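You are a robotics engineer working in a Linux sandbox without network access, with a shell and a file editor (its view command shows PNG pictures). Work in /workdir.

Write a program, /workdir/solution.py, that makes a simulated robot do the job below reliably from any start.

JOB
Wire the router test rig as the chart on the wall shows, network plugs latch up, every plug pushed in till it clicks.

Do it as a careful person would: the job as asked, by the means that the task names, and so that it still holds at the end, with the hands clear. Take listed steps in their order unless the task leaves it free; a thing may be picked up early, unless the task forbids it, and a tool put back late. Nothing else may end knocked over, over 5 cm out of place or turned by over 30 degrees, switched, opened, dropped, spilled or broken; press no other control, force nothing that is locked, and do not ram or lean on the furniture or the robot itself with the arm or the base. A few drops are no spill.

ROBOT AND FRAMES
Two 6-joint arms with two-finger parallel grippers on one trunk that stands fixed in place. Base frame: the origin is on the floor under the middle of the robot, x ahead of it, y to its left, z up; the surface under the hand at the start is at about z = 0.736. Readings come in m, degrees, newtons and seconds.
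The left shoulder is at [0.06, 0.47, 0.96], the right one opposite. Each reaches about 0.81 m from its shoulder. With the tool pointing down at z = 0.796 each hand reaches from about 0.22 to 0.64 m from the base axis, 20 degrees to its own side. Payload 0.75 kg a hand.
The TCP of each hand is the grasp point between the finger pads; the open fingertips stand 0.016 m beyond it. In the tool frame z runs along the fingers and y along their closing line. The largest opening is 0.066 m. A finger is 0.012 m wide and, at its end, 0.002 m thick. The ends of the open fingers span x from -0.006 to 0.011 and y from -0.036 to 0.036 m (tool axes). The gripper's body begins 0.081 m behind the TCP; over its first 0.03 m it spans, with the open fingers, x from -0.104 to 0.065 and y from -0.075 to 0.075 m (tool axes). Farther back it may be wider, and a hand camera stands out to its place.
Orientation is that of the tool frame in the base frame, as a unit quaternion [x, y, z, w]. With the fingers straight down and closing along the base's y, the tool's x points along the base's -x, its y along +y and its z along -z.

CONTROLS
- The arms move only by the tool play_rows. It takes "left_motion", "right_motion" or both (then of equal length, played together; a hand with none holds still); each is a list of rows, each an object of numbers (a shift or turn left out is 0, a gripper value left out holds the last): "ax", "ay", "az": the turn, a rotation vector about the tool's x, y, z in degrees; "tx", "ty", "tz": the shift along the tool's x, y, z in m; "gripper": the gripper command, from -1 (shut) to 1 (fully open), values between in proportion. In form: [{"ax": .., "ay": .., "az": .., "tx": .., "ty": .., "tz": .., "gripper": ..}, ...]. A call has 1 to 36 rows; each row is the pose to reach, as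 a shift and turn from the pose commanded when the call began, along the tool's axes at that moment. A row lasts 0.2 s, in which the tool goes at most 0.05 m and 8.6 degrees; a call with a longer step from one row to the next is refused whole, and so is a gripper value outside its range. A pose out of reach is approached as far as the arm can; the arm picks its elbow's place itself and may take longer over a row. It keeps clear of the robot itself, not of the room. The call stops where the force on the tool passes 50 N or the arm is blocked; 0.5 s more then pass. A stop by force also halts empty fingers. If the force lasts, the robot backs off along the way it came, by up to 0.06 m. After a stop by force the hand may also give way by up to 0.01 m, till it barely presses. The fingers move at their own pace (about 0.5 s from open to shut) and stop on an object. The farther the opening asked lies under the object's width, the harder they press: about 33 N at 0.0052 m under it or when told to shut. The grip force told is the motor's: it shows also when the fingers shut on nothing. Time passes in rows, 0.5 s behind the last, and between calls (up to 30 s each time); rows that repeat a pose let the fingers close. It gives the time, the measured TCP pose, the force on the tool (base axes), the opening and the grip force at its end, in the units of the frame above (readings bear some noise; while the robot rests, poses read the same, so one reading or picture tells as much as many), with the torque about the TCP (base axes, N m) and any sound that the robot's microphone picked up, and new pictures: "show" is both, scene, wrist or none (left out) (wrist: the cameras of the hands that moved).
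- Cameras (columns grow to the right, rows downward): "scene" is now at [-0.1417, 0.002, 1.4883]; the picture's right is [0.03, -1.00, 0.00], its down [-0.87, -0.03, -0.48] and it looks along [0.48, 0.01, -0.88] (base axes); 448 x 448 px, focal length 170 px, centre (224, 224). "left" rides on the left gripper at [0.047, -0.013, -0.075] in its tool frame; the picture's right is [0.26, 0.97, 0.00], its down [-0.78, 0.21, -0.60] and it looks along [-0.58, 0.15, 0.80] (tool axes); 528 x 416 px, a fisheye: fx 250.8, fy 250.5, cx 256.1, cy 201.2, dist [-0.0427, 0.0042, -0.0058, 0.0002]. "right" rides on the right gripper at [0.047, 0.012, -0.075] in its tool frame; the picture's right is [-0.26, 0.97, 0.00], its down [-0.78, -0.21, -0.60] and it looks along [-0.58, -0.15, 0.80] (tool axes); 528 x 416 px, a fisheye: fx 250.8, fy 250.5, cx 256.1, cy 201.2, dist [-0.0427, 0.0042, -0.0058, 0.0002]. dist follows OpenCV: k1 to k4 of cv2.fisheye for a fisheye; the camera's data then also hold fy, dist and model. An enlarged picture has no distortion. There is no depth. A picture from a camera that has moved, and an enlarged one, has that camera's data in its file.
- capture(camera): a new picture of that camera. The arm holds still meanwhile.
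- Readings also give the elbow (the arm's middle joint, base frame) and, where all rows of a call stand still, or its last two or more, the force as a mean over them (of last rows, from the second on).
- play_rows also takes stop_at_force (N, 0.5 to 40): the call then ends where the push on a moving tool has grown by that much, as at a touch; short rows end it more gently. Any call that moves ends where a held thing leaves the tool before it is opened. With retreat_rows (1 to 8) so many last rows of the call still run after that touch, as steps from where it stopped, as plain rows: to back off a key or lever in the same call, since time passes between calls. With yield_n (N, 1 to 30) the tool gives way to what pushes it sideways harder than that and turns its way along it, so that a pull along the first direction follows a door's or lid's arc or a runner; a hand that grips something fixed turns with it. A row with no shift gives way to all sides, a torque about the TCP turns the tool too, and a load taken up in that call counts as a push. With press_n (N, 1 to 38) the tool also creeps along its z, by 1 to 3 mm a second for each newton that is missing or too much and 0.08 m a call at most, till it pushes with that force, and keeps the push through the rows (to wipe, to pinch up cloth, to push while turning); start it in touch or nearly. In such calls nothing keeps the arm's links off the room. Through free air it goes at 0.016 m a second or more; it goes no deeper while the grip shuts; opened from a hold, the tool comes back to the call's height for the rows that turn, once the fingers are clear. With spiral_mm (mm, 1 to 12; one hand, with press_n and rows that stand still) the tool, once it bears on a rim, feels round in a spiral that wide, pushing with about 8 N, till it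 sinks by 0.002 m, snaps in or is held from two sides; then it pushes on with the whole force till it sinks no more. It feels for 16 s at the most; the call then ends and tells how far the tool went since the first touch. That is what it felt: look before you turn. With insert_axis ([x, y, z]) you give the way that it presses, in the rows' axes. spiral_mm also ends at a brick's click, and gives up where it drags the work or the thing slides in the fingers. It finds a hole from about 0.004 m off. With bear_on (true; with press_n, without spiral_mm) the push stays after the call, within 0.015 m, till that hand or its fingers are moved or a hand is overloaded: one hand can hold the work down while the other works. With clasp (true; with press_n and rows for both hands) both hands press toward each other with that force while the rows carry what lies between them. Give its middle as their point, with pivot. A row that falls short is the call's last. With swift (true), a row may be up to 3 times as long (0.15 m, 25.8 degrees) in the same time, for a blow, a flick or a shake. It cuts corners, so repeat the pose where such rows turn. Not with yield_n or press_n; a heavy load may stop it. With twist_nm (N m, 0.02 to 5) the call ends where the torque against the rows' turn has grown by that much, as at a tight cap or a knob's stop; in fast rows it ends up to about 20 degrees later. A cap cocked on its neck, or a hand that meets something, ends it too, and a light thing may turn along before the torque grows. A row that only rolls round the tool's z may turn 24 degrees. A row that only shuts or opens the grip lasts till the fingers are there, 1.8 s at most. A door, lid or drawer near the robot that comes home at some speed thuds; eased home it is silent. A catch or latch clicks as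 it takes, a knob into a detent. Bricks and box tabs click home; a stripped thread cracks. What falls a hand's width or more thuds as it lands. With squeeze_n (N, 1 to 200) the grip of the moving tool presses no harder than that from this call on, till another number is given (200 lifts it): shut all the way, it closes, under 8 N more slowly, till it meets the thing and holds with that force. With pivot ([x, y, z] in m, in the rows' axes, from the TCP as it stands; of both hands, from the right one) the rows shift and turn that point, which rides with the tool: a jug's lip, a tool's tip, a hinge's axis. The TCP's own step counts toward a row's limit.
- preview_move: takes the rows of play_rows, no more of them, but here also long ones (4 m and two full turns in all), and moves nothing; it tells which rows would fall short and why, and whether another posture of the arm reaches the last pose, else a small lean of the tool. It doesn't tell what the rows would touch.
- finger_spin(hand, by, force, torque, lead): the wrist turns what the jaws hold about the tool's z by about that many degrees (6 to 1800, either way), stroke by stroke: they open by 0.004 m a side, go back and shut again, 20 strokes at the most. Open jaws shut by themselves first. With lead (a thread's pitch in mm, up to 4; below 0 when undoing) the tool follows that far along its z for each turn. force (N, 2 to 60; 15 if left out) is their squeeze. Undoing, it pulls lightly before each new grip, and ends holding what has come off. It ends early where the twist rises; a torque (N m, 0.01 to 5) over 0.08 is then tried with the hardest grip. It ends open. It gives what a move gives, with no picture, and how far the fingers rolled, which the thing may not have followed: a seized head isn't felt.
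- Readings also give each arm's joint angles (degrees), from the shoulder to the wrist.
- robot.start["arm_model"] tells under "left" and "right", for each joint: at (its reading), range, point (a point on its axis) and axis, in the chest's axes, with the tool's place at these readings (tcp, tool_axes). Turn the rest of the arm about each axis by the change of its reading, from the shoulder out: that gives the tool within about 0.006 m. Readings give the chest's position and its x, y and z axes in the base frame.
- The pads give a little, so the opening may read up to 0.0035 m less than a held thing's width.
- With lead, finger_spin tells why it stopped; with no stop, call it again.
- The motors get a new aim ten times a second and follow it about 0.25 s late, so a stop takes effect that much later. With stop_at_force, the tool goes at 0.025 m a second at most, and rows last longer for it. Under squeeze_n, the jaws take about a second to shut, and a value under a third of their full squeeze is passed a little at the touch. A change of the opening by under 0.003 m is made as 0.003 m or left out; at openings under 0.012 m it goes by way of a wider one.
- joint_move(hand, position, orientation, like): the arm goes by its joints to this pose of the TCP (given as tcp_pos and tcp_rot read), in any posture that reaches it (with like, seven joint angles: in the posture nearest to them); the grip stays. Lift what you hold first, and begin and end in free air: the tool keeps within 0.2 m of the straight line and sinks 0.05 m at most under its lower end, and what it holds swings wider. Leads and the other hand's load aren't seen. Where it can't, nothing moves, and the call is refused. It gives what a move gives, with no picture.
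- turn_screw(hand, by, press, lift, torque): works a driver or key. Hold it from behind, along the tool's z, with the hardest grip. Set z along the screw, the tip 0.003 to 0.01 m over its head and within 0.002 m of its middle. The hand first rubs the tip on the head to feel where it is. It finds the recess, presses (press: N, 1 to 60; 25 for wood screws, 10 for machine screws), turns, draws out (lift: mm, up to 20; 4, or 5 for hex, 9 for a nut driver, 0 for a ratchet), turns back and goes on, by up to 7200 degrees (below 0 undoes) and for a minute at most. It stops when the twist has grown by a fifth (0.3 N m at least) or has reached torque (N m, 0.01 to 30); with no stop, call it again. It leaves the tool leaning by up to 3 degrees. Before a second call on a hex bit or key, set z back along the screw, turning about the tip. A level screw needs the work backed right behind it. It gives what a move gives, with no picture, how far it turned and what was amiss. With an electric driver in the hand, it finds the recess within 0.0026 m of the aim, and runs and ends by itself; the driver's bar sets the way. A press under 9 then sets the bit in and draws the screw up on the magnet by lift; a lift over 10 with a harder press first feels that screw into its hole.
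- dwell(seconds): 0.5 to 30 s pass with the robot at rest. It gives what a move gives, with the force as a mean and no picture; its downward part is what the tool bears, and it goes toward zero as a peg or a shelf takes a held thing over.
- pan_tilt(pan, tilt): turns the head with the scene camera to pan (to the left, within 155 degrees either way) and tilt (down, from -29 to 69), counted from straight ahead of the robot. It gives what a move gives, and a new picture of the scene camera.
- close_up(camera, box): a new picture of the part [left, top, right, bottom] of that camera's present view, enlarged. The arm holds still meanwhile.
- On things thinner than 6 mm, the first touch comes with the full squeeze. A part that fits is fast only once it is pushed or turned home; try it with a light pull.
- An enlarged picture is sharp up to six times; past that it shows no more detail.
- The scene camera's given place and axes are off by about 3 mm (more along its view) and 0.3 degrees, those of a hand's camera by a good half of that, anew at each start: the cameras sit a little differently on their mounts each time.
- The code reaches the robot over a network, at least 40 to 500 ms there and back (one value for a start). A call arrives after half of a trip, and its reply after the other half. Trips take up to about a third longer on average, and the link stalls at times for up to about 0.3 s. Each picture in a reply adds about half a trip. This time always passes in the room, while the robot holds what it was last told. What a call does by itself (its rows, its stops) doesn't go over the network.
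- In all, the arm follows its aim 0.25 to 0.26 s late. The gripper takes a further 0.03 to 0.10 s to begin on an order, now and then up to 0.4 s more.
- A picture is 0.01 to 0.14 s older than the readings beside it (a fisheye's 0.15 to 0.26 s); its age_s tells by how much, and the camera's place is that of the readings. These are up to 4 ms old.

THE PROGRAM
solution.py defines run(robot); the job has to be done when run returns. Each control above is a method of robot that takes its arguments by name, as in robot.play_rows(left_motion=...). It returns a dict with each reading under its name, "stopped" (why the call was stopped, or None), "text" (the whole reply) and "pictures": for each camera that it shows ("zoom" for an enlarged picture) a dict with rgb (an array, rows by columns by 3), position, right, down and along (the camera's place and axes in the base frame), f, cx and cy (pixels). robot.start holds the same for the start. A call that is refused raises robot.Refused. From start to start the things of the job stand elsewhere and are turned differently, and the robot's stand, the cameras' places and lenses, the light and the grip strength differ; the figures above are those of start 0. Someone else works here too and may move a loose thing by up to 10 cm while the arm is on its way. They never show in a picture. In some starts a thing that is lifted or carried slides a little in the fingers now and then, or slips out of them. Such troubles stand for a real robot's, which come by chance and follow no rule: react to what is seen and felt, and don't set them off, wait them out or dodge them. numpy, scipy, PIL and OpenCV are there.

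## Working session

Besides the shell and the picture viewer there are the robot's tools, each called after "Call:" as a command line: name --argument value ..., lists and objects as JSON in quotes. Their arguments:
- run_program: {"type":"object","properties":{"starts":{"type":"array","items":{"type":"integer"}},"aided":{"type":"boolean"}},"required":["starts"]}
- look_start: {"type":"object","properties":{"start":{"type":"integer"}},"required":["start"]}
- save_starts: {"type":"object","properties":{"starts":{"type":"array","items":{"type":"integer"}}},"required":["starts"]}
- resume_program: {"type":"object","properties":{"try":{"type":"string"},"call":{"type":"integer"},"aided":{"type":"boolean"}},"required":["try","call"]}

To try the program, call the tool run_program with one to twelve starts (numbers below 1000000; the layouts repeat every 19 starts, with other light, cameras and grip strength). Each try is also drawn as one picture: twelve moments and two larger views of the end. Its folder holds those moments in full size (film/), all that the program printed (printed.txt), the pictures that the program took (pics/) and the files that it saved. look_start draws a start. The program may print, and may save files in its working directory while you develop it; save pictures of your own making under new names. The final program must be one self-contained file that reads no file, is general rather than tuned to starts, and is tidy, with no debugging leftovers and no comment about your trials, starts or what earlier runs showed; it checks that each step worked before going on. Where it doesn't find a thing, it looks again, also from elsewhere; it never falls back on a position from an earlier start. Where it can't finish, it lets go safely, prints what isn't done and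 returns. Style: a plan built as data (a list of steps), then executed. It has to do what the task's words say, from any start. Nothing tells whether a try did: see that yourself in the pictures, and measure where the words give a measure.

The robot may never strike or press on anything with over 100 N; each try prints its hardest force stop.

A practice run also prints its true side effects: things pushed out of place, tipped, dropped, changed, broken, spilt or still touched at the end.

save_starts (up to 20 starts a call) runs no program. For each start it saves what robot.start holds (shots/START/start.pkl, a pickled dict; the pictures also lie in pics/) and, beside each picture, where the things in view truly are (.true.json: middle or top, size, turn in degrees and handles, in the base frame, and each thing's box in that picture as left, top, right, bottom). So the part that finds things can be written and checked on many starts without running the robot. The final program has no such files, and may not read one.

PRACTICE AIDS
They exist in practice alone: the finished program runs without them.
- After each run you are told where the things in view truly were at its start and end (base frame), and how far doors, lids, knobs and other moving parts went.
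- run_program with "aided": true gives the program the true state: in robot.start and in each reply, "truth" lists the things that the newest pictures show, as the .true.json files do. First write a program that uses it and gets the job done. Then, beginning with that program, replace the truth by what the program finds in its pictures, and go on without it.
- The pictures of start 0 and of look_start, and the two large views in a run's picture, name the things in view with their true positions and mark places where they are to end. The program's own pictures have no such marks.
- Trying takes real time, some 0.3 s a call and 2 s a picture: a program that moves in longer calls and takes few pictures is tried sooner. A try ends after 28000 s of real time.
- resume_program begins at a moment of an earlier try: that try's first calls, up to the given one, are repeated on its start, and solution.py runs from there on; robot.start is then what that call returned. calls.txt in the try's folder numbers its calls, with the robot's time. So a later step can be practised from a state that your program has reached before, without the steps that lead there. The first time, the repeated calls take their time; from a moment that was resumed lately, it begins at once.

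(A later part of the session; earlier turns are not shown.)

```bash
cd /workdir && cat src/a_base.py src/b_rig.py
```

```text
"""Wires the router test rig as the chart on the wall shows.

The head camera reads the chart and finds the rig and the leads. Each plug is then taken from
the bench and led into its socket under the eye of the hand's own camera. Places are kept in
the rig's frame: x into the devices, y to the left along their fronts, z up from the bench.
"""
import itertools
from contextlib import suppress
from dataclasses import dataclass, replace

import cv2
import numpy as np
from scipy import ndimage
from scipy.optimize import least_squares
from scipy.spatial import KDTree
from scipy.spatial.transform import Rotation

MM = 0.001
X, Y, Z = np.eye(3)


# ---------------------------------------------------------------- geometry

def unit(v):
    return v / np.linalg.norm(v, axis=-1, keepdims=True)


def turn(rotvec):
    return Rotation.from_rotvec(rotvec).as_matrix()


def rotvec(matrix):
    return Rotation.from_matrix(matrix).as_rotvec()


def heading(yaw):
    return np.array([np.cos(yaw), np.sin(yaw), 0.0])


def wrap(angle):
    return (angle + np.pi) % (2 * np.pi) - np.pi


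@dataclass
class Pose:
    """A rigid frame: its axes are the columns of R, its origin is p."""
    R: np.ndarray
    p: np.ndarray

    def __matmul__(self, other):
        return Pose(self.R @ other.R, self.R @ other.p + self.p)

    def __call__(self, points):
        return np.asarray(points) @ self.R.T + self.p

    def inverse(self):
        return Pose(self.R.T, -self.R.T @ self.p)

    def local(self, points):
        return (np.asarray(points) - self.p) @ self.R

    def shifted(self, shift):
        return Pose(self.R, self.p + shift)

    def nudged(self, six):
        """This frame shifted by six[:3] and turned about its origin by six[3:]."""
        return Pose(turn(six[3:]) @ self.R, self.p + six[:3])


class View:
    """A picture with its camera. Pixel centres lie at whole numbers."""

    def __init__(self, picture, pose=None):
        self.picture = picture
        self.rgb = np.asarray(picture["rgb"], np.float32)
        self.focal = np.array([picture["f"], picture.get("fy", picture["f"])])
        self.centre = np.array([picture["cx"], picture["cy"]]) - 0.5
        self.dist = picture.get("dist") if picture.get("model") == "fisheye" else None
        axes = np.column_stack([picture["right"], picture["down"], picture["along"]])
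        self.pose = pose or Pose(Rotation.from_matrix(axes).as_matrix(), np.array(picture["position"]))

    def seen_from(self, pose):
        return View(self.picture, pose)

    def pixels(self, local):
        """Where points given in the camera's own axes show."""
        if self.dist is None:
            return local[..., :2] / np.maximum(local[..., 2:], 1e-6) * self.focal + self.centre
        radius = np.maximum(np.linalg.norm(local[..., :2], axis=-1, keepdims=True), 1e-9)
        angle = np.minimum(np.arctan2(radius, local[..., 2:]), 1.4)
        return local[..., :2] / radius * self._bend(angle) * self.focal + self.centre

    def _bend(self, angle):
        return angle * (1 + sum(k * angle ** (2 * i + 2) for i, k in enumerate(self.dist)))

    def project(self, points):
        return self.pixels(self.pose.local(points))

    def rays(self, pixels):
        flat = (np.asarray(pixels, float) - self.centre) / self.focal
        if self.dist is None:
            return unit(np.concatenate([flat, np.ones_like(flat[..., :1])], -1)) @ self.pose.R.T
        bent = np.maximum(np.linalg.norm(flat, axis=-1, keepdims=True), 1e-9)
        angles = np.linspace(0, 1.4, 400)
        angle = np.interp(bent, self._bend(angles), angles)
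        return np.concatenate([flat / bent * np.sin(angle), np.cos(angle)], -1) @ self.pose.R.T

    def on_plane(self, pixels, normal, offset):
        rays = self.rays(pixels)
        return self.pose.p + rays * ((offset - self.pose.p @ normal) / (rays @ normal))[..., None]

    def shows(self, pixels, margin=1):
        height, width = self.rgb.shape[:2]
        inside = ((pixels >= margin) & (pixels <= [width - 1 - margin, height - 1 - margin])).all(-1)
        if self.dist is not None:
            inside &= np.linalg.norm(pixels - self.centre, axis=-1) < self.focal[0] - margin
        return inside

    def sample(self, points, image=None):
        """Colours at a grid of points, and which of these are in the picture."""
        pixels = self.project(points).astype(np.float32)
        image = self.rgb if image is None else image
        colours = cv2.remap(image, pixels[..., 0], pixels[..., 1], cv2.INTER_LINEAR,
                            borderMode=cv2.BORDER_REPLICATE)
        return colours, self.shows(pixels)


def grid(centre, across, down, size, step):
    """A flat grid of points round centre, size = (width, height)."""
    columns, rows = (np.arange(-round(s / 2 / step), round(s / 2 / step) + 1) * step for s in size)
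    return np.asarray(centre) + columns[None, :, None] * across + rows[:, None, None] * down


def mosaic(views, points):
    """Colours at a grid of points, each from the view that has it nearest its middle."""
    colours = np.zeros(points.shape, np.float32)
    best = np.full(points.shape[:2], np.inf)
    for view in views:
        sampled, inside = view.sample(points)
        off = np.abs(view.project(points) - np.array(view.rgb.shape[1::-1]) / 2).max(-1)
        better = inside & (off < best)
        colours[better], best[better] = sampled[better], off[better]
    return colours, np.isfinite(best)


def blur(image, sigma):
    return cv2.GaussianBlur(image, (0, 0), sigma)


def log_grey(rgb):
    return np.log(rgb.mean(-1) + 12)


def peak(scores):
    """The highest score and its place (column, row) from the middle, to a fraction of a cell."""
    row, column = np.unravel_index(np.argmax(scores), scores.shape)
    if not (0 < row < scores.shape[0] - 1 and 0 < column < scores.shape[1] - 1):
        return -1.0, np.zeros(2)
    place = np.array([column, row], float) - (np.array(scores.shape[::-1]) - 1) / 2
    for k, (a, b, c) in enumerate((scores[row, column - 1:column + 2], scores[row - 1:row + 2, column])):
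        place[k] += 0.5 * (a - c) / min(a - 2 * b + c, -1e-9)
    return float(scores[row, column]), place


# ---------------------------------------------------------------- the rig

@dataclass(frozen=True)
class Device:
    left: float
    right: float
    height: float
    shade: float


@dataclass(frozen=True)
class Socket:
    name: str
    kind: str
    y: float
    device: int

    @property
    def centre(self):
        return np.array([0.0, self.y, SOCKET_HEIGHT])


SOCKET_HEIGHT = 28 * MM
DEVICES = (Device(0.310, 0.226, 0.060, 0.85), Device(0.216, 0.066, 0.056, 0.9),
           Device(0.056, -0.056, 0.072, 0.2), Device(-0.066, -0.216, 0.056, 0.28),
           Device(-0.226, -0.310, 0.110, 0.42))
SOCKETS = (Socket("modem LAN", "network", 0.2870, 0), Socket("modem 9 V", "power", 0.2490, 0),
           Socket("router WAN", "network", 0.1930, 1), Socket("router LAN 1", "network", 0.1590, 1),
           Socket("router LAN 2", "network", 0.1250, 1), Socket("router 12 V", "power", 0.0890, 1),
           Socket("power unit 9 V", "power", 0.0360, 2), Socket("power unit 12 V", "power", 0.0, 2),
           Socket("power unit 5 V", "power", -0.0360, 2), Socket("switch 5 V", "power", -0.0890, 3),
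           Socket("switch 1", "network", -0.1250, 3), Socket("switch 2", "network", -0.1590, 3),
           Socket("switch 3", "network", -0.1930, 3), Socket("disk station LAN", "network", -0.2680, 4))
LABEL_HEIGHT = 44.5 * MM
NETWORK_MOUTH = (6.6 * MM, 4.8 * MM)
POWER_MOUTH = 3.3 * MM
MOUTH_RIM = 0.6 * MM
BENCH_GUESS = 0.736


def outside_mouth(socket, points):
    """How far points of the front face lie outside a socket's mouth."""
    off = np.abs(points[..., 1:] - socket.centre[1:])
    if socket.kind == "power":
        return np.linalg.norm(off, axis=-1) - POWER_MOUTH
    return (off - NETWORK_MOUTH).max(-1)


def drawn_front(points, step):
    """The brightness that the devices' fronts are expected to have at these points."""
    image = np.full(points.shape[:2], 0.3, np.float32)
    for device in DEVICES:
        image[(points[..., 1] < device.left) & (points[..., 1] > device.right)] = device.shade
    for socket in SOCKETS:
        out = outside_mouth(socket, points)
        for edge, shade in ((MOUTH_RIM, 0.5), (0.0, 0.14)):
            image += np.clip(0.5 + (edge - out) / step, 0, 1).astype(np.float32) * (shade - image)
    return np.log(image)


def match(image, template):
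    return peak(cv2.matchTemplate(image.astype(np.float32), template.astype(np.float32), cv2.TM_CCOEFF_NORMED))


def rough_rig(views):
    """Searches the bench for the row of sockets; gives the rig's frame in the base frame."""
    step, best = 1.5 * MM, (-1.0, None)
    front = grid([0, 0, SOCKET_HEIGHT - 4 * MM], -Y, -Z, (0.62, 0.028), step)
    template = blur(drawn_front(front, step), 1.0)
    template = template - 0.8 * blur(template, 6)
    middle = np.array([0.48, 0.06, BENCH_GUESS + SOCKET_HEIGHT - 4 * MM])
    level = blur(log_grey(mosaic(views, grid(middle, -Y, -X, (1.1, 0.6), MM))[0]), 0.8)
    for yaw in np.radians(np.arange(-20, 20.1, 0.5)):
        ahead, left = heading(yaw), heading(yaw + np.pi / 2)
        off = grid(np.zeros(3), -left, -0.82 * ahead, (1.0, 0.3), step).astype(np.float32) / MM
        image = cv2.remap(level, 550 - off[..., 1], 300 - off[..., 0], cv2.INTER_LINEAR)
        score, place = match(image - 0.8 * blur(image, 6), template)
        if score > best[0]:
            origin = middle - step * (place[0] * left + place[1] * 0.82 * ahead)
            best = score, Pose(turn(yaw * Z), np.array([origin[0], origin[1], BENCH_GUESS]))
    return best


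def socket_sightings(views, reach):
    """Where each socket shows in views that are placed in the rig's frame."""
    step, sightings = 0.4 * MM, []
    for socket in SOCKETS:
        size = np.array([22, 17] if socket.kind == "network" else [15, 15]) * MM
        template = drawn_front(grid(socket.centre, -Y, -Z, size, step), step)
        template = cv2.GaussianBlur(template, (0, 0), sigmaX=1.1, sigmaY=1.6)
        for view in views:
            colours, inside = view.sample(grid(socket.centre, -Y, -Z, size + 2 * reach, step))
            score, place = match(log_grey(colours), template)
            if inside.all() and score > 0.55:
                sightings.append((socket, view, view.project(socket.centre - step * np.array([0, *place]))))
    return sightings


def find_rig(views):
    """The rig's frame in the base frame as the head camera has it, or None."""
    score, rig = rough_rig(views)
    if score < 0.4:
        return None
    for reach in (9 * MM, 3 * MM):
        sightings = socket_sightings([view.seen_from(rig.inverse() @ view.pose) for view in views], reach)

        def misses(q):
            moved = Pose(np.eye(3), np.zeros(3)).nudged(q)
            off = [view.project(moved(socket.centre)) - seen for socket, view, seen in sightings]
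            return np.r_[np.ravel(off) / 0.3, q[2] / 0.02, q[3] / 0.003, q[4] / 0.0001]

        if len({socket for socket, _, _ in sightings}) < 9:
            return None
        fit = least_squares(misses, np.zeros(6), loss="soft_l1", x_scale=0.01)
        rig = rig @ Pose(np.eye(3), np.zeros(3)).nudged(fit.x)
    return rig if np.median(np.abs(fit.fun)) < 2 else None
```

```bash
cd /workdir && cat src/c_arm.py src/d_plug.py
```

```text
# ---------------------------------------------------------------- the arms' geometry

JOINTS = [0, 1, 3, 4, 5, 6]
HANDS = ("left", "right")
IDENTITY = Pose(np.eye(3), np.zeros(3))


class Chain:
    """The six joints of an arm, in the base frame."""

    def __init__(self, model, chest):
        self.axes = unit(np.array(model["axis"])[JOINTS])
        self.points = np.array(model["point"])[JOINTS] + chest
        self.at = np.radians(model["at"])[JOINTS]
        self.limits = np.radians(model["range"])[JOINTS]
        self.tool = Pose(Rotation.from_matrix(np.transpose(model["tool_axes"])).as_matrix(), model["tcp"] + chest)
        self.skews = [np.cross(np.eye(3), axis) for axis in self.axes]

    def spread(self, q):
        """For rows of joint angles: the tool's axes and place, and each joint's axis and place."""
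        R, p, axes, points = np.tile(np.eye(3), (len(q), 1, 1)), np.zeros((len(q), 3)), [], []
        for axis, point, skew, angle in zip(self.axes, self.points, self.skews, (q - self.at).T):
            axes.append(R @ axis)
            points.append(R @ point + p)
            angle = angle[:, None, None]
            R = R @ (np.eye(3) + np.sin(angle) * skew + (1 - np.cos(angle)) * (skew @ skew))
            p = points[-1] - R @ point
        return R @ self.tool.R, R @ self.tool.p + p, np.stack(axes, 1), np.stack(points, 1)

    def forward(self, q):
        R, p, _, _ = self.spread(q[None])
        return Pose(R[0], p[0])

    def weights(self, q):
        """The rough torque of the arm's own weight at each joint, for rows of joint angles."""
        _, tool, axes, points = self.spread(q)
        links = ((1, (points[:, 1] + points[:, 2]) / 2), (3, (points[:, 2] + points[:, 4]) / 2),
                 (5, 0.6 * points[:, 4] + 0.4 * tool))
        return sum(8.0 * (axes * np.cross(middle[:, None] - points, -Z)).sum(-1) * (np.arange(6) <= last)
                   for last, middle in links)

    def solve(self, pose, q):
        """The joint angles nearest to q that give this pose, or None."""
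        for _ in range(30):
            R, p, axes, points = (part[0] for part in self.spread(q[None]))
            miss = np.r_[pose.p - p, rotvec(pose.R @ R.T)]
            if np.abs(miss).max() < 1e-5:
                return q
            jacobian = np.c_[np.cross(axes, p - points), axes].T
            step = np.linalg.solve(jacobian.T @ jacobian + 1e-7 * np.eye(6), jacobian.T @ miss)
            q = q + step * min(1.0, 0.3 / np.abs(step).max())
        return None


# ---------------------------------------------------------------- where the hands truly are

@dataclass
class Mark:
    """A small flat patch of the rig, as the head camera saw it."""
    centre: np.ndarray
    down: np.ndarray
    size: np.ndarray
    socket: Socket = None
    template: np.ndarray = None


MARK_STEP = 0.5 * MM


def rig_marks(views):
    marks = []
    for socket in SOCKETS:
        size = np.array([22, 17] if socket.kind == "network" else [16, 15]) * MM
        marks.append(Mark(socket.centre, -Z, size, socket))
        marks.append(Mark(np.array([0, socket.y, LABEL_HEIGHT]), -Z, np.array([28, 12]) * MM))
    for device, side in itertools.product(DEVICES, (-1, 1)):
        centre = np.array([18 * MM, (device.left + device.right) / 2 + side * 18 * MM, device.height])
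        marks.append(Mark(centre, -X, np.array([36, 20]) * MM))
    for mark in marks:
        mark.template = log_grey(mosaic(views, grid(mark.centre, -Y, mark.down, mark.size, MARK_STEP))[0])
    return marks


def sight_marks(view, marks, reach, least=0.68, guesses=1):
    """Finds marks within reach of where the view expects them: rows of mark, pixel and score."""
    grey, sightings = log_grey(view.rgb), []
    for mark in marks:
        away = view.pose.p - mark.centre
        facing = unit(away) @ np.cross(mark.down, -Y)
        coarse = np.linalg.norm(away) / view.focal[0] > 2.2 * MM * facing
        if facing < 0.35 or coarse or not view.shows(view.project(mark.centre), 8):
            continue
        image, _ = view.sample(grid(mark.centre, -Y, mark.down, mark.size + 2 * reach, MARK_STEP), grey)
        scores = np.max([cv2.matchTemplate(blur(image, own), blur(mark.template, other), cv2.TM_CCOEFF_NORMED)
                         for own, other in ((0.8, 0.1), (0.8, 2.0), (2.0, 0.1))], 0)
        for _ in range(guesses):
            score, place = peak(scores)
            if score > least:
                seen = mark.centre + MARK_STEP * (place[1] * mark.down - place[0] * Y)
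                sightings.append((mark, view.project(seen), score))
            row, column = np.unravel_index(np.argmax(scores), scores.shape)
            scores[max(0, row - 12):row + 13, max(0, column - 12):column + 13] = -1
    return sightings


def agreeing_sightings(view, marks):
    """Of many guesses at the marks, those that one turn of the camera explains."""
    sightings = sight_marks(view, marks, 35 * MM, 0.55, guesses=3)
    if len(sightings) < 4:
        return []
    seen = view.rays([pixel for _, pixel, _ in sightings])
    expected = unit(np.array([mark.centre for mark, _, _ in sightings]) - view.pose.p)
    weights = np.array([score for _, _, score in sightings]) - 0.45
    best, chosen = 0.0, []
    for pair in map(list, itertools.combinations(np.argsort(-weights)[:25], 2)):
        if np.prod(expected[pair], 0).sum() > 0.995:
            continue
        rotation = Rotation.align_vectors(expected[pair], seen[pair])[0]
        misses = np.linalg.norm(rotation.apply(seen) - expected, axis=1)
        support = weights @ np.clip(1 - (misses / 0.035) ** 2, 0, 1)
        if rotation.magnitude() < 0.25 and support > best:
            best, chosen = support, [s for s, miss in zip(sightings, misses) if miss < 0.03]
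    return chosen


def fit_view(view, sightings, shift=10 * MM, angle=0.07):
    """The view moved so that it explains the sightings, and those that it explains."""
    if len(sightings) < 2:
        return view, []
    points = np.array([mark.centre for mark, _, _ in sightings])
    pixels = np.array([pixel for _, pixel, _ in sightings])
    noise = 0.4 * max(1.0, view.focal[0] / 400)

    def misses(q):
        off = view.pixels(view.pose.nudged(q).local(points)) - pixels
        return np.r_[off.ravel() / noise, q[:3] / shift, q[3:] / angle]

    start = least_squares(misses, np.zeros(6), x_scale=0.01, loss="soft_l1").x
    fit = least_squares(misses, start, x_scale=0.01, loss="cauchy", f_scale=1.5)
    good = np.linalg.norm(fit.fun[:-6].reshape(-1, 2), axis=1) < 3
    return view.seen_from(view.pose.nudged(fit.x)), [s for s, ok in zip(sightings, good) if ok]


class Calibration:
    """The joints' offsets and give, the hand cameras' seats and the rig's place.

    They are fitted to all that the hand cameras have seen of the rig.
    """
    HAND_DOUBT = np.r_[[0.02] * 3, [0.05] * 3, 1e-6, 0.002, 0.002, 0.01, 0.012, 1e-6, [1.5 * MM] * 3, [0.003] * 3]
    RIG_DOUBT = np.r_[[6 * MM] * 3, [0.004] * 2, 0.006]
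    DOUBT = np.r_[HAND_DOUBT, HAND_DOUBT, RIG_DOUBT]

    def __init__(self, chains, rig):
        self.chains, self.first_rig = chains, rig
        self.values = np.zeros(len(self.DOUBT))
        self.shots = {hand: [] for hand in HANDS}

    def _parts(self, hand, values):
        own = values[18 * HANDS.index(hand):][:18]
        return own[:6], own[6:12], IDENTITY.nudged(own[12:])

    def _rig(self, values):
        return self.first_rig @ IDENTITY.nudged(values[36:])

    @property
    def rig(self):
        return self._rig(self.values)

    def joint_errors(self, hand, q):
        offsets, give, _ = self._parts(hand, self.values)
        return offsets + give * self.chains[hand].weights(q[None])[0]

    def true_pose(self, hand, q, read):
        """Where a frame that rides on the hand and is read at `read` lies in the rig's frame."""
        chain = self.chains[hand]
        return self.rig.inverse() @ chain.forward(q + self.joint_errors(hand, q)) @ chain.forward(q).inverse() @ read

    def true_view(self, hand, q, picture):
        view = View(picture)
        return view.seen_from(self.true_pose(hand, q, view.pose) @ self._parts(hand, self.values)[2])

    def add(self, hand, q, picture, sightings):
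        view, chain = View(picture), self.chains[hand]
        pixels = np.array([pixel for _, pixel, _ in sightings])
        self.shots[hand].append((q, chain.weights(q[None])[0], chain.forward(q).inverse() @ view.pose,
                                 np.array([mark.centre for mark, _, _ in sightings]),
                                 view.seen_from(IDENTITY).rays(pixels)))

    def refit(self):
        """Gives the median miss, as an angle."""
        packed = {}
        for hand, shots in self.shots.items():
            if shots:
                q, weights, seats, points, rays = zip(*shots)
                packed[hand] = (np.array(q), np.array(weights), np.array([s.R for s in seats]),
                                np.array([s.p for s in seats]), np.vstack(points), np.vstack(rays),
                                np.repeat(np.arange(len(shots)), [len(p) for p in points]))

        def misses(scaled):
            values, out = scaled * self.DOUBT, []
            for hand, (q, weights, seat_axes, seat_places, points, rays, shot) in packed.items():
                offsets, give, mount = self._parts(hand, values)
                R, p, _, _ = self.chains[hand].spread(q + offsets + give * weights)
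                in_tool = np.einsum("ni,nij->nj", self._rig(values)(points) - p[shot], R[shot])
                local = mount.local(np.einsum("ni,nij->nj", in_tool - seat_places[shot], seat_axes[shot]))
                out.append((unit(local) - rays).ravel() / 0.0016)
            return np.r_[np.concatenate(out), scaled]

        fit = least_squares(misses, self.values / self.DOUBT, loss="soft_l1", max_nfev=15)
        self.values = fit.x * self.DOUBT
        return 0.0016 * np.median(np.linalg.norm(fit.fun[:-len(self.DOUBT)].reshape(-1, 3), axis=1))


# ---------------------------------------------------------------- the plugs' shapes

def section(back, half_width, half_height=None, corner=None):
    """A rounded rectangle (a circle if only the width is given) across a plug; sizes in mm."""
    half_height, corner = (half_width, half_width) if half_height is None else (half_height, corner)
    c, s = (f(np.radians(np.arange(7.5, 360, 15))) for f in (np.cos, np.sin))
    return MM * np.c_[np.full(len(c), -back), np.sign(c) * (half_width - corner) + corner * c,
                      np.sign(s) * (half_height - corner) + corner * s]


@dataclass(frozen=True)
class Shape:
    """A plug in its own frame: origin at its tip, x the way that it goes in, z toward the latch."""
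    head: float
    length: float
    width: float
    height: float
    grip: float
    neck: float
    latch: bool
    parts: tuple


def solid(*sections):
    return np.vstack([section(*sizes) for sizes in sections])


LATCH = MM * np.array([[-back, y, z] for back, z in ((14.2, 6.1), (20.9, 7.1), (20.9, 6.1)) for y in (-2.03, 2.03)])
SHAPES = {
    "network": Shape(13 * MM, 45 * MM, 14 * MM, 12 * MM, 23 * MM, 45 * MM, True, (
        ("head", solid((0, 5.0, 3.25, 0.01), (1, 5.86, 4.06, 0.01), (13.05, 5.86, 4.06, 0.01))),
        ("body", solid((13.05, 7, 6.08, 1.6), (33, 7, 6.08, 1.6), (40, 4.2, 4.28, 1.5))),
        ("body", solid((40, 4.2, 4.28, 1.5), (45, 3.55, 3.62, 1.5))),
        ("latch", LATCH))),
    "power": Shape(9 * MM, 41.5 * MM, 11 * MM, 11 * MM, 20.5 * MM, 41 * MM, False, (
        ("head", solid((0, 1.68), (1.6, 2.75), (9.1, 2.75))),
        ("body", solid((9.1, 5.58), (31.3, 5.58), (34.3, 3.8))),
        ("body", solid((34.3, 3.8), (41.5, 3.0))))),
}


@dataclass
class Outline:
    """Points of a plug, in its frame, where a view shows edges; their normals in the picture."""
    points: np.ndarray
    normals: np.ndarray
    materials: np.ndarray

    def only(self, keep):
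        return Outline(self.points[keep], self.normals[keep], self.materials[keep])


def outline(shape, view, pose, spacing=0.6 * MM):
    from_behind = pose.local(view.pose.p)[0] < -shape.head
    from_above = pose.local(view.pose.p)[2] > shape.height
    hulls = []
    for material, vertices in shape.parts:
        if material != "latch" or from_above:
            pixels = view.project(pose(vertices))
            order = cv2.convexHull(pixels.astype(np.float32), returnPoints=False)[:, 0]
            normals = unit((pixels[np.roll(order, -1)] - pixels[order]) @ [[0, -1], [1, 0]] + 1e-12)
            hulls.append((material, vertices[order], pixels[order], normals))
    rank = {"latch": 2, "body": from_behind, "head": not from_behind}
    found = []
    for material, corners, own, normals in hulls:
        sides = np.roll(corners, -1, 0) - corners
        ends = np.r_[0, np.cumsum(np.linalg.norm(sides, axis=1))]
        along = np.arange(spacing / 3, ends[-1], spacing)
        side = np.searchsorted(ends, along) - 1
        points = corners[side] + unit(sides[side]) * (along - ends[side])[:, None]
        pixels, keep = view.project(pose(points)), np.ones(len(points), bool)
        for other, _, rim, outward in hulls:
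            if rim is not own and rank[other] >= rank[material]:
                keep &= ((pixels[:, None] - rim) * outward).sum(-1).max(1) > 1.5
        found.append((points[keep], normals[side][keep], np.full(keep.sum(), material)))
    return Outline(*map(np.concatenate, zip(*found)))


class Edges:
    """The edges in a view. Changes of hue count for more than changes of light."""

    def __init__(self, view):
        self.view = view
        root = blur(16 * np.sqrt(view.rgb + 4), 0.8)
        self.colours = root - 0.6 * root.mean(-1, keepdims=True)

    def pixels_per_metre(self, pose):
        return self.view.focal[0] / np.linalg.norm(self.view.pose.p - pose.p)

    def across(self, pixels, normals, reach):
        """The offset of the likeliest edge along each normal, and its strength."""
        offsets = np.arange(-reach - 1.5, reach + 1.6, 0.5)
        places = pixels[:, None] + offsets[:, None] * normals[:, None]
        beside = normals[:, None] @ [[0, 1], [-1, 0]]
        profile = sum(cv2.remap(self.colours, (places + k * beside).astype(np.float32), None, cv2.INTER_LINEAR,
                                borderMode=cv2.BORDER_REPLICATE) for k in (-1.5, 0, 1.5)) / 3
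        strength, offsets = np.linalg.norm(profile[:, 4:] - profile[:, :-4], axis=-1), offsets[2:-2]
        before, here, after = strength[:, :-2], strength[:, 1:-1], strength[:, 2:]
        crest = np.sqrt(here) * (here >= np.maximum(before, after)) * np.exp(-0.5 * (offsets[1:-1] / reach) ** 2)
        best = np.arange(len(pixels)), np.argmax(crest, 1)
        fraction = 0.25 * (before - after)[best] / np.minimum((before - 2 * here + after)[best], -1e-6)
        return offsets[1:-1][best[1]] + np.clip(fraction, -0.25, 0.25), here[best] * (crest[best] > 0)

    def search(self, shape, edge, pose, sixes, sigma):
        """How well the outline lies on edges after each of these moves of the plug."""
        smooth = blur(self.colours, sigma)
        dx, dy = (cv2.Sobel(smooth, cv2.CV_32F, *order) * sigma / 3 for order in ((1, 0), (0, 1)))
        tensor = np.dstack([(dx * dx).sum(-1), (dx * dy).sum(-1), (dy * dy).sum(-1)])
        middle = -shape.grip * X
        points = (edge.points - middle) @ turn(-sixes[:, 3:]) + (middle + sixes[:, None, :3])
        xx, xy, yy = np.moveaxis(self.view.sample(pose(points), tensor)[0], -1, 0)
        nx, ny = edge.normals.T
        normal = np.maximum(xx * nx * nx + 2 * xy * nx * ny + yy * ny * ny, 0)
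        contrast = np.maximum(np.sqrt(normal) - np.sqrt(np.maximum(xx + yy - normal, 0)), 0)
        return (contrast / (contrast + 12)).mean(1)


def about_grip(shape, six):
    """A move of a plug in its own frame: a shift, and a turn about the place where it is held."""
    middle = -shape.grip * X
    return IDENTITY.shifted(middle).nudged(six) @ IDENTITY.shifted(-middle)


def fit_plug(edges, shape, expected, doubt, start=None, hidden=None):
    """Lays the plug's outline on the edges. Gives its pose and the share of the outline that fits.

    doubt tells how far the pose may lie from the expected one, hidden which points can't be seen.
    """
    view, scale = edges.view, edges.pixels_per_metre(expected)
    six = np.zeros(6) if start is None else np.array(start, float)
    for reach in np.maximum(np.array([1.6, 1.2, 0.8, 0.5, 0.35, 0.3]) * MM * scale, 1.5):
        pose = expected @ about_grip(shape, six)
        edge = outline(shape, view, pose)
        keep = view.shows(view.project(pose(edge.points)), 4)
        edge = edge.only(keep if hidden is None else keep & ~hidden(pose(edge.points)))
        if len(edge.points) < 30:
            return pose, 0.0
        pixels = view.project(pose(edge.points))
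        offsets, strength = edges.across(pixels, edge.normals, reach)
        weights, noise = np.clip(strength / 8 - 0.25, 0, 1), max(0.5, reach / 3)

        def misses(scaled):
            moved = view.project((expected @ about_grip(shape, scaled * doubt))(edge.points))
            return (((moved - pixels) * edge.normals).sum(1) - offsets) / noise

        for _ in range(4):
            scaled = six / doubt
            miss = misses(scaled)
            slopes = np.array([(misses(scaled + 1e-3 * step) - miss) / 1e-3 for step in np.eye(6)])
            weighted = slopes * 0.3 * weights / (1 + miss ** 2)
            six = six - doubt * np.linalg.solve(weighted @ slopes.T + np.eye(6), weighted @ miss + scaled)
    fitting = (np.abs(misses(six / doubt)) * noise < max(0.8, 0.15 * MM * scale)) & (strength > 3.5)
    return expected @ about_grip(shape, six), float(fitting.mean())


def find_plug(view, shape, expected, spans, doubt, hidden=None):
    """Searches within spans (three shifts, three turns) round the expected pose, then fits."""
    edges = Edges(view)
    edge = outline(shape, view, expected, 1.2 * MM)
    if hidden is not None:
        edge = edge.only(~hidden(expected(edge.points)))
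    steps = [1.2 * MM] * 3 + [0.07] * 3
    sixes = np.array(list(itertools.product(*(np.arange(-round(span / step), round(span / step) + 1) * step
                                              for span, step in zip(spans, steps)))))
    scores = edges.search(shape, edge, expected, sixes, max(0.7, 0.4 * MM * edges.pixels_per_metre(expected)))
    fits = []
    for _ in range(3):
        best = sixes[np.argmax(scores)]
        fits.append(fit_plug(edges, shape, expected, doubt, best, hidden))
        scores[np.abs((sixes - best) / steps).max(1) < 1.5] = -1
    return max(fits, key=lambda fit: fit[1])
```

```bash
cd /workdir && cat src/e_hand.py src/f_bench.py src/g_chart.py
```

```text
# ---------------------------------------------------------------- moving a hand

FULL_OPENING = 66 * MM


def tool_axes(yaw, tilt, roll=0.0):
    """The fingers point down and by tilt toward the heading yaw."""
    return turn(yaw * Z) @ turn(roll * X) @ turn((np.pi - tilt) * Y)


def between(a, b, share):
    return Pose(turn(share * rotvec(b.R @ a.R.T)) @ a.R, a.p + share * (b.p - a.p))


class Trouble(Exception):
    """A step didn't go as planned."""


class Link:
    """The robot with its latest readings."""

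    def __init__(self, robot):
        self.robot, self.readings = robot, robot.start

    def call(self, control, **arguments):
        try:
            reply = getattr(self.robot, control)(**arguments)
        except self.robot.Refused as refusal:
            raise Trouble(f"the robot refused: {refusal}") from refusal
        if "clock" in reply:
            self.readings = reply
        return reply


class Hand:
    """Moves one hand to true poses in the rig's frame, allowing for its joints' sag and friction."""

    def __init__(self, link, name, calibration):
        self.link, self.name, self.calibration = link, name, calibration
        self.chain, self.side = calibration.chains[name], 1 if name == "left" else -1
        self.aim, self.bias, self.trust = self.q, np.zeros(6), np.zeros(6)
        self.eye = None
        self.rest = Pose(tool_axes(0, 0), np.array([0.22, 0.48 * self.side, 1.1]))
        self.ease = self.chain.solve(Pose(tool_axes(0, 0.3), np.array([0.35, 0.25 * self.side, 0.87])), self.q)

    def reading(self, key):
        return np.array(self.link.readings[f"{self.name}_{key}"])

    @property
    def read_pose(self):
        return Pose(Rotation.from_quat(self.reading("tcp_rot")).as_matrix(), self.reading("tcp_pos"))

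    @property
    def q(self):
        coarse = np.radians(self.reading("joint angles"))[JOINTS]
        fine = self.chain.solve(self.read_pose, coarse) if abs(coarse[4]) > 0.1 else None
        return coarse if fine is None else fine

    @property
    def pose(self):
        return self.calibration.true_pose(self.name, self.q, self.read_pose)

    @property
    def gap(self):
        return float(self.reading("finger_gap"))

    def joints_for(self, pose, near):
        """The joints' readings at which the tool truly has this pose, or None."""
        errors = self.calibration.joint_errors(self.name, near)
        true = self.chain.solve(self.calibration.rig @ pose, near + errors)
        return None if true is None else true - self.calibration.joint_errors(self.name, true - errors)

    def lead(self, q, way):
        """How far the motors' aim has to be ahead of joints that move this way."""
        weight = self.chain.weights(q[None])[0]
        sag = np.array([0, 0.71 - 0.245 * weight[1], -0.45, -0.18, -0.1, 0.05])
        friction = np.array([0.23, 0.25 + 0.055 * weight[1], 0.3, 0, 0, 0])
        return np.radians(sag + friction * way) + self.bias

    def strain(self, poses):
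        """How near these poses, taken in turn, bring the arm to its limits: 0 is at ease, over 1 is too far."""
        q, worst, wrist = self.ease, 0.0, self.chain.tool.local(self.chain.points[4])
        if any(np.linalg.norm(self.calibration.rig(pose(wrist)) - self.chain.points[1]) > 0.62 for pose in poses):
            return np.inf
        for pose in poses:
            start = self.calibration.true_pose(self.name, q, self.chain.forward(q))
            count = int(np.linalg.norm(rotvec(pose.R @ start.R.T)) / 0.7) + 1
            for share in np.arange(1, count + 1) / count:
                q = self.joints_for(between(start, pose, share), q)
                if q is None:
                    return np.inf
                points = self.chain.spread(q[None])[3][0]
                spare = min((q - self.chain.limits[:, 0]).min(), (self.chain.limits[:, 1] - q).min())
                worst = max(worst, (np.linalg.norm(points[4] - points[1]) - 0.54) / 0.04,
                            (0.45 - q[4]) / 0.25, (0.25 - spare) / 0.17)
        return worst

    def play(self, aims, opening=None, **options):
        """Plays rows of motor aims."""
        for first in range(0, len(aims), 36):
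            start, rows = self.chain.forward(self.aim), []
            for aim in aims[first:first + 36]:
                step = start.inverse() @ self.chain.forward(aim)
                row = dict(zip(("tx", "ty", "tz", "ax", "ay", "az"), np.r_[step.p, np.degrees(rotvec(step.R))].tolist()))
                rows.append(row if opening is None else {**row, "gripper": 2 * opening / FULL_OPENING - 1})
            reply = self.link.call("play_rows", **{f"{self.name}_motion": rows}, **options)
            self.aim = aim
            if reply["stopped"]:
                self.bias, self.trust = np.zeros(6), np.zeros(6)
                self.aim = self.q + self.lead(self.q, 0)
                break
        return reply

    def follow(self, path, free=True, **options):
        """Leads the joints along a path of readings. In free air the lead is learnt on the way."""
        start = self.q
        moves = np.diff([start, *path], axis=0)
        ways = np.sign(moves) * (np.abs(moves) * len(path) > 0.0005)
        aims = [q + self.lead(q, way) for q, way in zip(path, ways)]
        easing = np.linspace(self.aim, aims[0], int(np.abs(aims[0] - self.aim)[:3].max() / 0.04) + 2)[1:-1]
        reply = self.play([*easing, *aims, aims[-1]], **options)
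        dev_follow(self, start, path, ways)  # DEV
        if free and not reply["stopped"]:
            slid = (self.q - start) * ways[-1] > 0.001
            slid[3:] = True
            self.trust = self.trust / (1 + np.abs(self.q - start).max() / 0.1)
            self.bias += slid * (path[-1] - self.q) / (1.2 + self.trust)
            self.trust = np.minimum(self.trust + slid, 2.0)
        return reply

    def go(self, *poses, step=30 * MM, **options):
        """Goes in straight lines through these poses."""
        start, path = self.pose, [self.q]
        for pose in poses:
            count = int(np.ceil(max(np.linalg.norm(pose.p - start.p) / step,
                                    np.linalg.norm(rotvec(pose.R @ start.R.T)) / 0.09, 1e-9)))
            for share in np.arange(1, count + 1) / count:
                path.append(self.joints_for(between(start, pose, share), path[-1]))
                if path[-1] is None:
                    raise Trouble(f"the {self.name} hand can't reach there")
            start = pose
        stopped = self.follow(path[1:], **options)["stopped"]
        if stopped:
            raise Trouble(f"the {self.name} hand was stopped: {stopped}")

    def settle(self, pose, within):
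        """Corrects the tool's place till it is this near the pose."""
        for _ in range(3):
            if np.linalg.norm(self.pose.p - pose.p) > within:
                self.go(pose)

    def grip(self, opening):
        return self.play([self.aim] * 4, opening)

    def swing_to_rest(self):
        """Goes by the joints to the place of rest, out of the head camera's view."""
        self.link.call("joint_move", hand=self.name, position=self.rest.p.tolist(),
                       orientation=Rotation.from_matrix(self.rest.R).as_quat().tolist())
        self.aim, self.bias, self.trust = self.chain.solve(self.rest, self.q), np.zeros(6), np.zeros(6)

    def look(self):
        """A picture of the hand's camera, placed in the rig's frame."""
        picture = self.link.call("capture", camera=self.name)["pictures"][self.name]
        view = self.calibration.true_view(self.name, self.q, picture)
        self.eye = view.seen_from(self.pose.inverse() @ view.pose)
        return view

    def look_closely(self, at, half_width):
        """An enlarged picture round a point."""
        view = self.eye.seen_from(self.pose @ self.eye.pose)
        half = int(np.clip(half_width / np.linalg.norm(view.pose.p - at) * view.focal[0], 45, 150))
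        middle = np.clip(view.project(at), half, np.array(view.rgb.shape[1::-1]) - half).astype(int)
        box = [*(middle - half).tolist(), *(middle + half).tolist()]
        picture = self.link.call("close_up", camera=self.name, box=box)["pictures"]["zoom"]
        return self.calibration.true_view(self.name, self.q, picture)


# ---------------------------------------------------------------- the leads on the bench

COLOURS = ("blue", "green", "yellow", "black")


def kind_of(colour):
    return "power" if colour == "black" else "network"


def yaw_of(pose):
    return np.arctan2(pose.R[1, 0], pose.R[0, 0])


def lying(place, way):
    """The level pose at this place that heads this way."""
    return Pose(turn(np.arctan2(way[1], way[0]) * Z), place)


def ramp(values, low, high):
    return np.clip((values - low) / (high - low), 0, 1).astype(np.float32)


def disc(diameter):
    return cv2.getStructuringElement(cv2.MORPH_ELLIPSE, (diameter, diameter))


def within_devices(points, margin=0.0):
    return ((points[..., 0] > -margin) & (points[..., 1] < DEVICES[0].left + margin)
            & (points[..., 1] > DEVICES[-1].right - margin))


@dataclass(eq=False)
class Plug:
    """score tells how well it is seen (0: its place is only guessed), home that it is fully in its socket."""
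    colour: str
    pose: Pose
    score: float = 1.0
    socket: Socket = None
    home: bool = False

    @property
    def shape(self):
        return SHAPES[kind_of(self.colour)]

    @property
    def middle(self):
        return self.pose(-self.shape.length / 2 * X)

    @property
    def collar(self):
        return self.pose(-self.shape.length * X)


class Bench:
    """Maps of what lies on the bench, from the head camera's views, in cells of a millimetre."""
    LEVEL = 4 * MM

    def __init__(self, views):
        self.views = views
        self.points = grid([-0.14, 0.03, self.LEVEL], -Y, -X, (0.96, 0.42), MM)
        self.rgb, seen = mosaic(views, self.points)
        logs = np.log(blur(self.rgb, 0.6) + 8)
        red, green, blue = np.moveaxis(logs, -1, 0)
        middle = seen & (np.abs(self.points[..., :2] - [-0.09, 0.0]) < [0.07, 0.3]).all(-1)
        off = logs - np.median(logs[middle], 0)
        hue = np.linalg.norm(off - off.mean(-1, keepdims=True), axis=-1)
        wood = seen & (hue < 0.17) & (np.abs(off.mean(-1)) < 0.55) & ~within_devices(self.points)
        weight = cv2.erode(wood.astype(np.float32), disc(5))
        ground = (blur(logs * weight[..., None], 10) + 1e-3 * np.median(logs[middle], 0)) / (blur(weight, 10) + 1e-3)[..., None]
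        over = logs - ground
        self.working_area = (self.points[..., 1] > -0.33) & (self.points[..., 1] < 0.41)
        self.hidden = cv2.morphologyEx((~wood).astype(np.uint8), cv2.MORPH_OPEN, disc(31)) > 0
        self.maps = {"blue": ramp(blue - np.maximum(red, green), 0.1, 0.35),
                     "green": ramp(green - np.maximum(red, blue), 0.1, 0.35),
                     "yellow": ramp(over[..., :2].min(-1) - 0.6 * over[..., 2], 0.07, 0.25) * (over[..., 0] > -0.15)}
        coloured = np.maximum(self.maps["blue"], self.maps["green"])
        warmth, wood_warmth = (np.exp(image[..., 0]) - 1.15 * np.exp(image[..., 2]) for image in (logs, ground))
        dull = ramp(1 - warmth / np.maximum(wood_warmth, 10), 0.65, 0.9) * (1 - cv2.dilate(coloured, disc(5)))
        self.maps["grey"] = ramp(over[..., 2] - over[..., 0], 0.15, 0.4) * ramp(over[..., 2], 0.0, 0.25) * (1 - coloured)
        dark = ramp(ground.max(-1) - logs.max(-1), 0.45, 0.95) * (1 - coloured)
        self.maps["black"] = np.maximum(dark, dull * ramp(over[..., 1], 0.1, -0.15)) * ~self.hidden

    def cells(self, points):
        """Where points at any height show in the maps: column and row."""
        eye = self.views[0].pose.p
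        flat = eye + (points - eye) * ((self.LEVEL - eye[2]) / (points[..., 2:] - eye[2]))
        return ((self.points[0, 0] - flat)[..., 1::-1] / MM).astype(np.float32)

    def at(self, image, points):
        cells = self.cells(np.asarray(points))
        return ndimage.map_coordinates(image, [cells[..., 1], cells[..., 0]], order=1, mode="nearest")

    def places(self, cells, heights):
        """The points at these heights that show in these cells."""
        eye, flat = self.views[0].pose.p, self.points[0, 0] - MM * np.c_[cells[:, ::-1], np.zeros(len(cells))]
        return eye + (flat - eye) * (np.reshape(heights, (-1, 1)) - eye[2]) / (self.LEVEL - eye[2])

    def hangs_in(self, plug, socket):
        """Whether a plug that was taken to lie on the bench must rather be up in this socket."""
        tip = self.places(self.cells(plug.pose.p)[None], SOCKET_HEIGHT)[0]
        return plug.score > 0 and plug.pose.p[0] > 5 * MM and abs(tip[1] - socket.y) < 5 * MM

    def silhouette(self, plug):
        mask = np.zeros(self.hidden.shape, np.uint8)
        for _, vertices in plug.shape.parts:
            cv2.fillConvexPoly(mask, cv2.convexHull(np.rint(self.cells(plug.pose(vertices))).astype(np.int32)), 1)
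        return cv2.dilate(mask, disc(5))

    def likeness(self, colour, pose):
        """How much the maps show a plug of this colour at this pose, up to 1."""
        shape = SHAPES[kind_of(colour)]

        def mean(name, backs, sides, up=0.0):
            return self.at(self.maps[name], pose([[-b * MM, s * MM, up] for b in backs for s in sides])).mean()

        top = shape.height / 3
        if colour == "black":
            body = mean(colour, range(11, 32, 2), (-3.5, 0, 3.5))
            ends = mean(colour, range(34, 46, 3), (0,)) - 0.5 * mean(colour, (-7, -5, -3), (0,))
            ends -= 0.7 * mean(colour, (1, 4), (-5.5, 5.5)) + 0.4 * mean(colour, (38, 42), (-7, 7))
        else:
            body = mean(colour, range(23, 36, 3), (-4, 0, 4), top)
            ends = mean("grey", (2, 5, 8), (-3, 0, 3), top) - mean(colour, (2, 5, 8), (-3, 0, 3), top)
        beside = min(mean(colour, range(14, 32, 4), (side * (shape.width / 2 / MM + 5),)) for side in (-1, 1))
        return 0.55 * body + 0.45 * ends - 0.4 * beside

    def candidates(self, colour, count):
        """Rough poses of plug-sized patches of a colour."""
        shape, small = SHAPES[kind_of(colour)], cv2.resize(self.maps[colour], None, fx=0.5, fy=0.5, interpolation=cv2.INTER_AREA)
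        kernel_points = grid(np.zeros(3), -Y, -X, (0.048, 0.048), 2 * MM)
        yaws, responses = np.arange(0, np.pi, np.pi / 18), []
        for yaw in yaws:
            along, across = np.abs(kernel_points @ heading(yaw)), np.abs(kernel_points @ heading(yaw + np.pi / 2))
            body = ramp(along, 13 * MM, 11 * MM) * ramp(across, shape.width / 2 + MM, shape.width / 2 - MM)
            beside = (along < 12 * MM) * (np.abs(across - shape.width / 2 - 4 * MM) < 2 * MM)
            responses.append(cv2.filter2D(small, -1, body / body.sum() - 0.35 * beside / beside.sum()))
        best, places = np.max(responses, 0), self.points[1::2, 1::2] + [0.5 * MM, 0.5 * MM, 0]
        best = best[:places.shape[0], :places.shape[1]] * ~within_devices(places, -8 * MM)
        for _ in range(count):
            row, column = np.unravel_index(np.argmax(best), best.shape)
            if best[row, column] < 0.35:
                return
            yaw = yaws[np.argmax([response[row, column] for response in responses])]
            yield places[row, column] * [1, 1, 0] + shape.height / 2 * Z, yaw
            off = places - places[row, column]
            best[(np.abs(off @ heading(yaw)) < 16 * MM) & (np.abs(off @ heading(yaw + np.pi / 2)) < 6 * MM)] = 0

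    def overlap(self, plug, other):
        """Whether two sightings are of one plug."""
        axes = [self.cells(p.pose(-np.linspace(10, 30, 11)[:, None] * MM * X)) for p in (plug, other)]
        return (KDTree(axes[1]).query(axes[0])[0] < 4.5).sum() >= 3

    def loose_plugs(self, colour, count, seated):
        """The likeliest plugs of a colour, besides those that sit in sockets."""
        shape, found = SHAPES[kind_of(colour)], []
        for place, yaw in self.candidates(colour, count + len(seated) + 4):
            view = min(self.views, key=lambda v: np.abs(v.project(place) - np.array(v.rgb.shape[1::-1]) / 2).max())
            fits = []
            for way in (yaw, yaw + np.pi):
                rough = Pose(turn(way * Z), place + (shape.head + 13 * MM) * heading(way))
                pose, share = find_plug(view, shape, rough, [5 * MM, 2.4 * MM, 0, 0, 0, 0.14],
                                        np.array([8 * MM, 5 * MM, 0.5 * MM, 0.01, 0.02, 0.2]))
                fits.append(Plug(colour, pose, 0.65 * self.likeness(colour, pose) + 0.35 * share))
            found.append(max(fits, key=lambda plug: plug.score))
        plugs = []
        for plug in sorted(found, key=lambda plug: -plug.score):
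            if plug.score > 0.45 and not any(self.overlap(plug, other) for other in plugs + seated):
                plugs.append(plug)
        return plugs[:count]


# ---------------------------------------------------------------- the chart

WALL = 0.2
CHART_MIDDLE = np.array([WALL, 0.0, 0.27])


@dataclass(frozen=True)
class Connection:
    colour: str
    sockets: tuple

    def __str__(self):
        return f"{self.colour} lead from {self.sockets[0].name} to {self.sockets[1].name}"


def drawn_chart(scale):
    """The lower part of the chart's row of boxes, round the middle of their lower edge."""
    points = grid(np.zeros(3), -Y, -Z, (0.64 * scale, 0.07 * scale), MM) / scale
    image = np.full(points.shape[:2], 0.9, np.float32)
    for device in DEVICES:
        image[(points[..., 1] < device.left) & (points[..., 1] > device.right) & (points[..., 2] > 0)] = device.shade
    for socket in SOCKETS:
        image[np.abs(points[..., 1:] - [socket.y, 20 * MM]).max(-1) < 8 * MM] = 0.15
    return np.log(blur(image, 1.0))


def ink_colour(ink):
    """The name of an ink, from the share of red, green and blue light that it gives back."""
    red, green, blue = np.log(ink + 0.05)
    tints = {"blue": blue - max(red, green), "green": green - max(red, blue), "yellow": min(red, green) - blue}
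    colour = max(tints, key=tints.get)
    return colour if tints[colour] > 0.25 else "black"


def read_chart(views):
    """The connections that the chart shows, or None where it can't be read."""
    rgb, _ = mosaic(views, grid(CHART_MIDDLE, -Y, -Z, (0.9, 0.45), MM))
    (score, place), scale = max(((match(log_grey(rgb), drawn_chart(scale)), scale) for scale in np.arange(0.7, 1.1, 0.007)),
                                key=lambda found: found[0][0])
    if score < 0.6:
        return None
    edge = CHART_MIDDLE - MM * np.array([0, *place])
    rgb, _ = mosaic(views, grid(edge - 0.08 * scale * Z, -Y, -Z, (0.64 * scale, 0.15 * scale), MM))
    light = blur(rgb, 0.6) / (blur(cv2.morphologyEx(blur(rgb, 1.0), cv2.MORPH_CLOSE, disc(15)), 3) + 1)
    inked = cv2.dilate((light.min(-1) < 0.62).astype(np.uint8), disc(5)) > 0
    columns = {socket: round(inked.shape[1] / 2 - socket.y * scale / MM) for socket in SOCKETS}
    guesses = []
    for a, b in itertools.combinations(SOCKETS, 2):
        left, right = columns[a], columns[b]
        for level in range(10, inked.shape[0] - 14):
            strokes = inked[:level, left], inked[level, left:right], inked[:level, right]
            beyond = (inked[level, left - 14:left - 7], inked[level, right + 7:right + 14],
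                      inked[level + 7:level + 14, left], inked[level + 7:level + 14, right])
            if a.kind == b.kind and strokes[1].mean() > 0.7:
                worth = min(s.mean() for s in strokes) - 0.5 * max(s.mean() for s in beyond)
                guesses.append((worth - 0.1 * light[level, left:right].min(-1).mean(), a, b, level))
    connections, taken = [], set()
    for worth, a, b, level in sorted(guesses, key=lambda guess: -guess[0]):
        if worth > 0.55 and not {a, b} & taken:
            taken |= {a, b}
            connections.append(Connection(ink_colour(np.median(light[level, columns[a]:columns[b]], 0)), (a, b)))
    wired = {socket for socket in SOCKETS if inked[2:16, columns[socket]].mean() > 0.7}
    fitting = all(kind_of(c.colour) == c.sockets[0].kind for c in connections)
    return connections if connections and fitting and wired == taken else None
```

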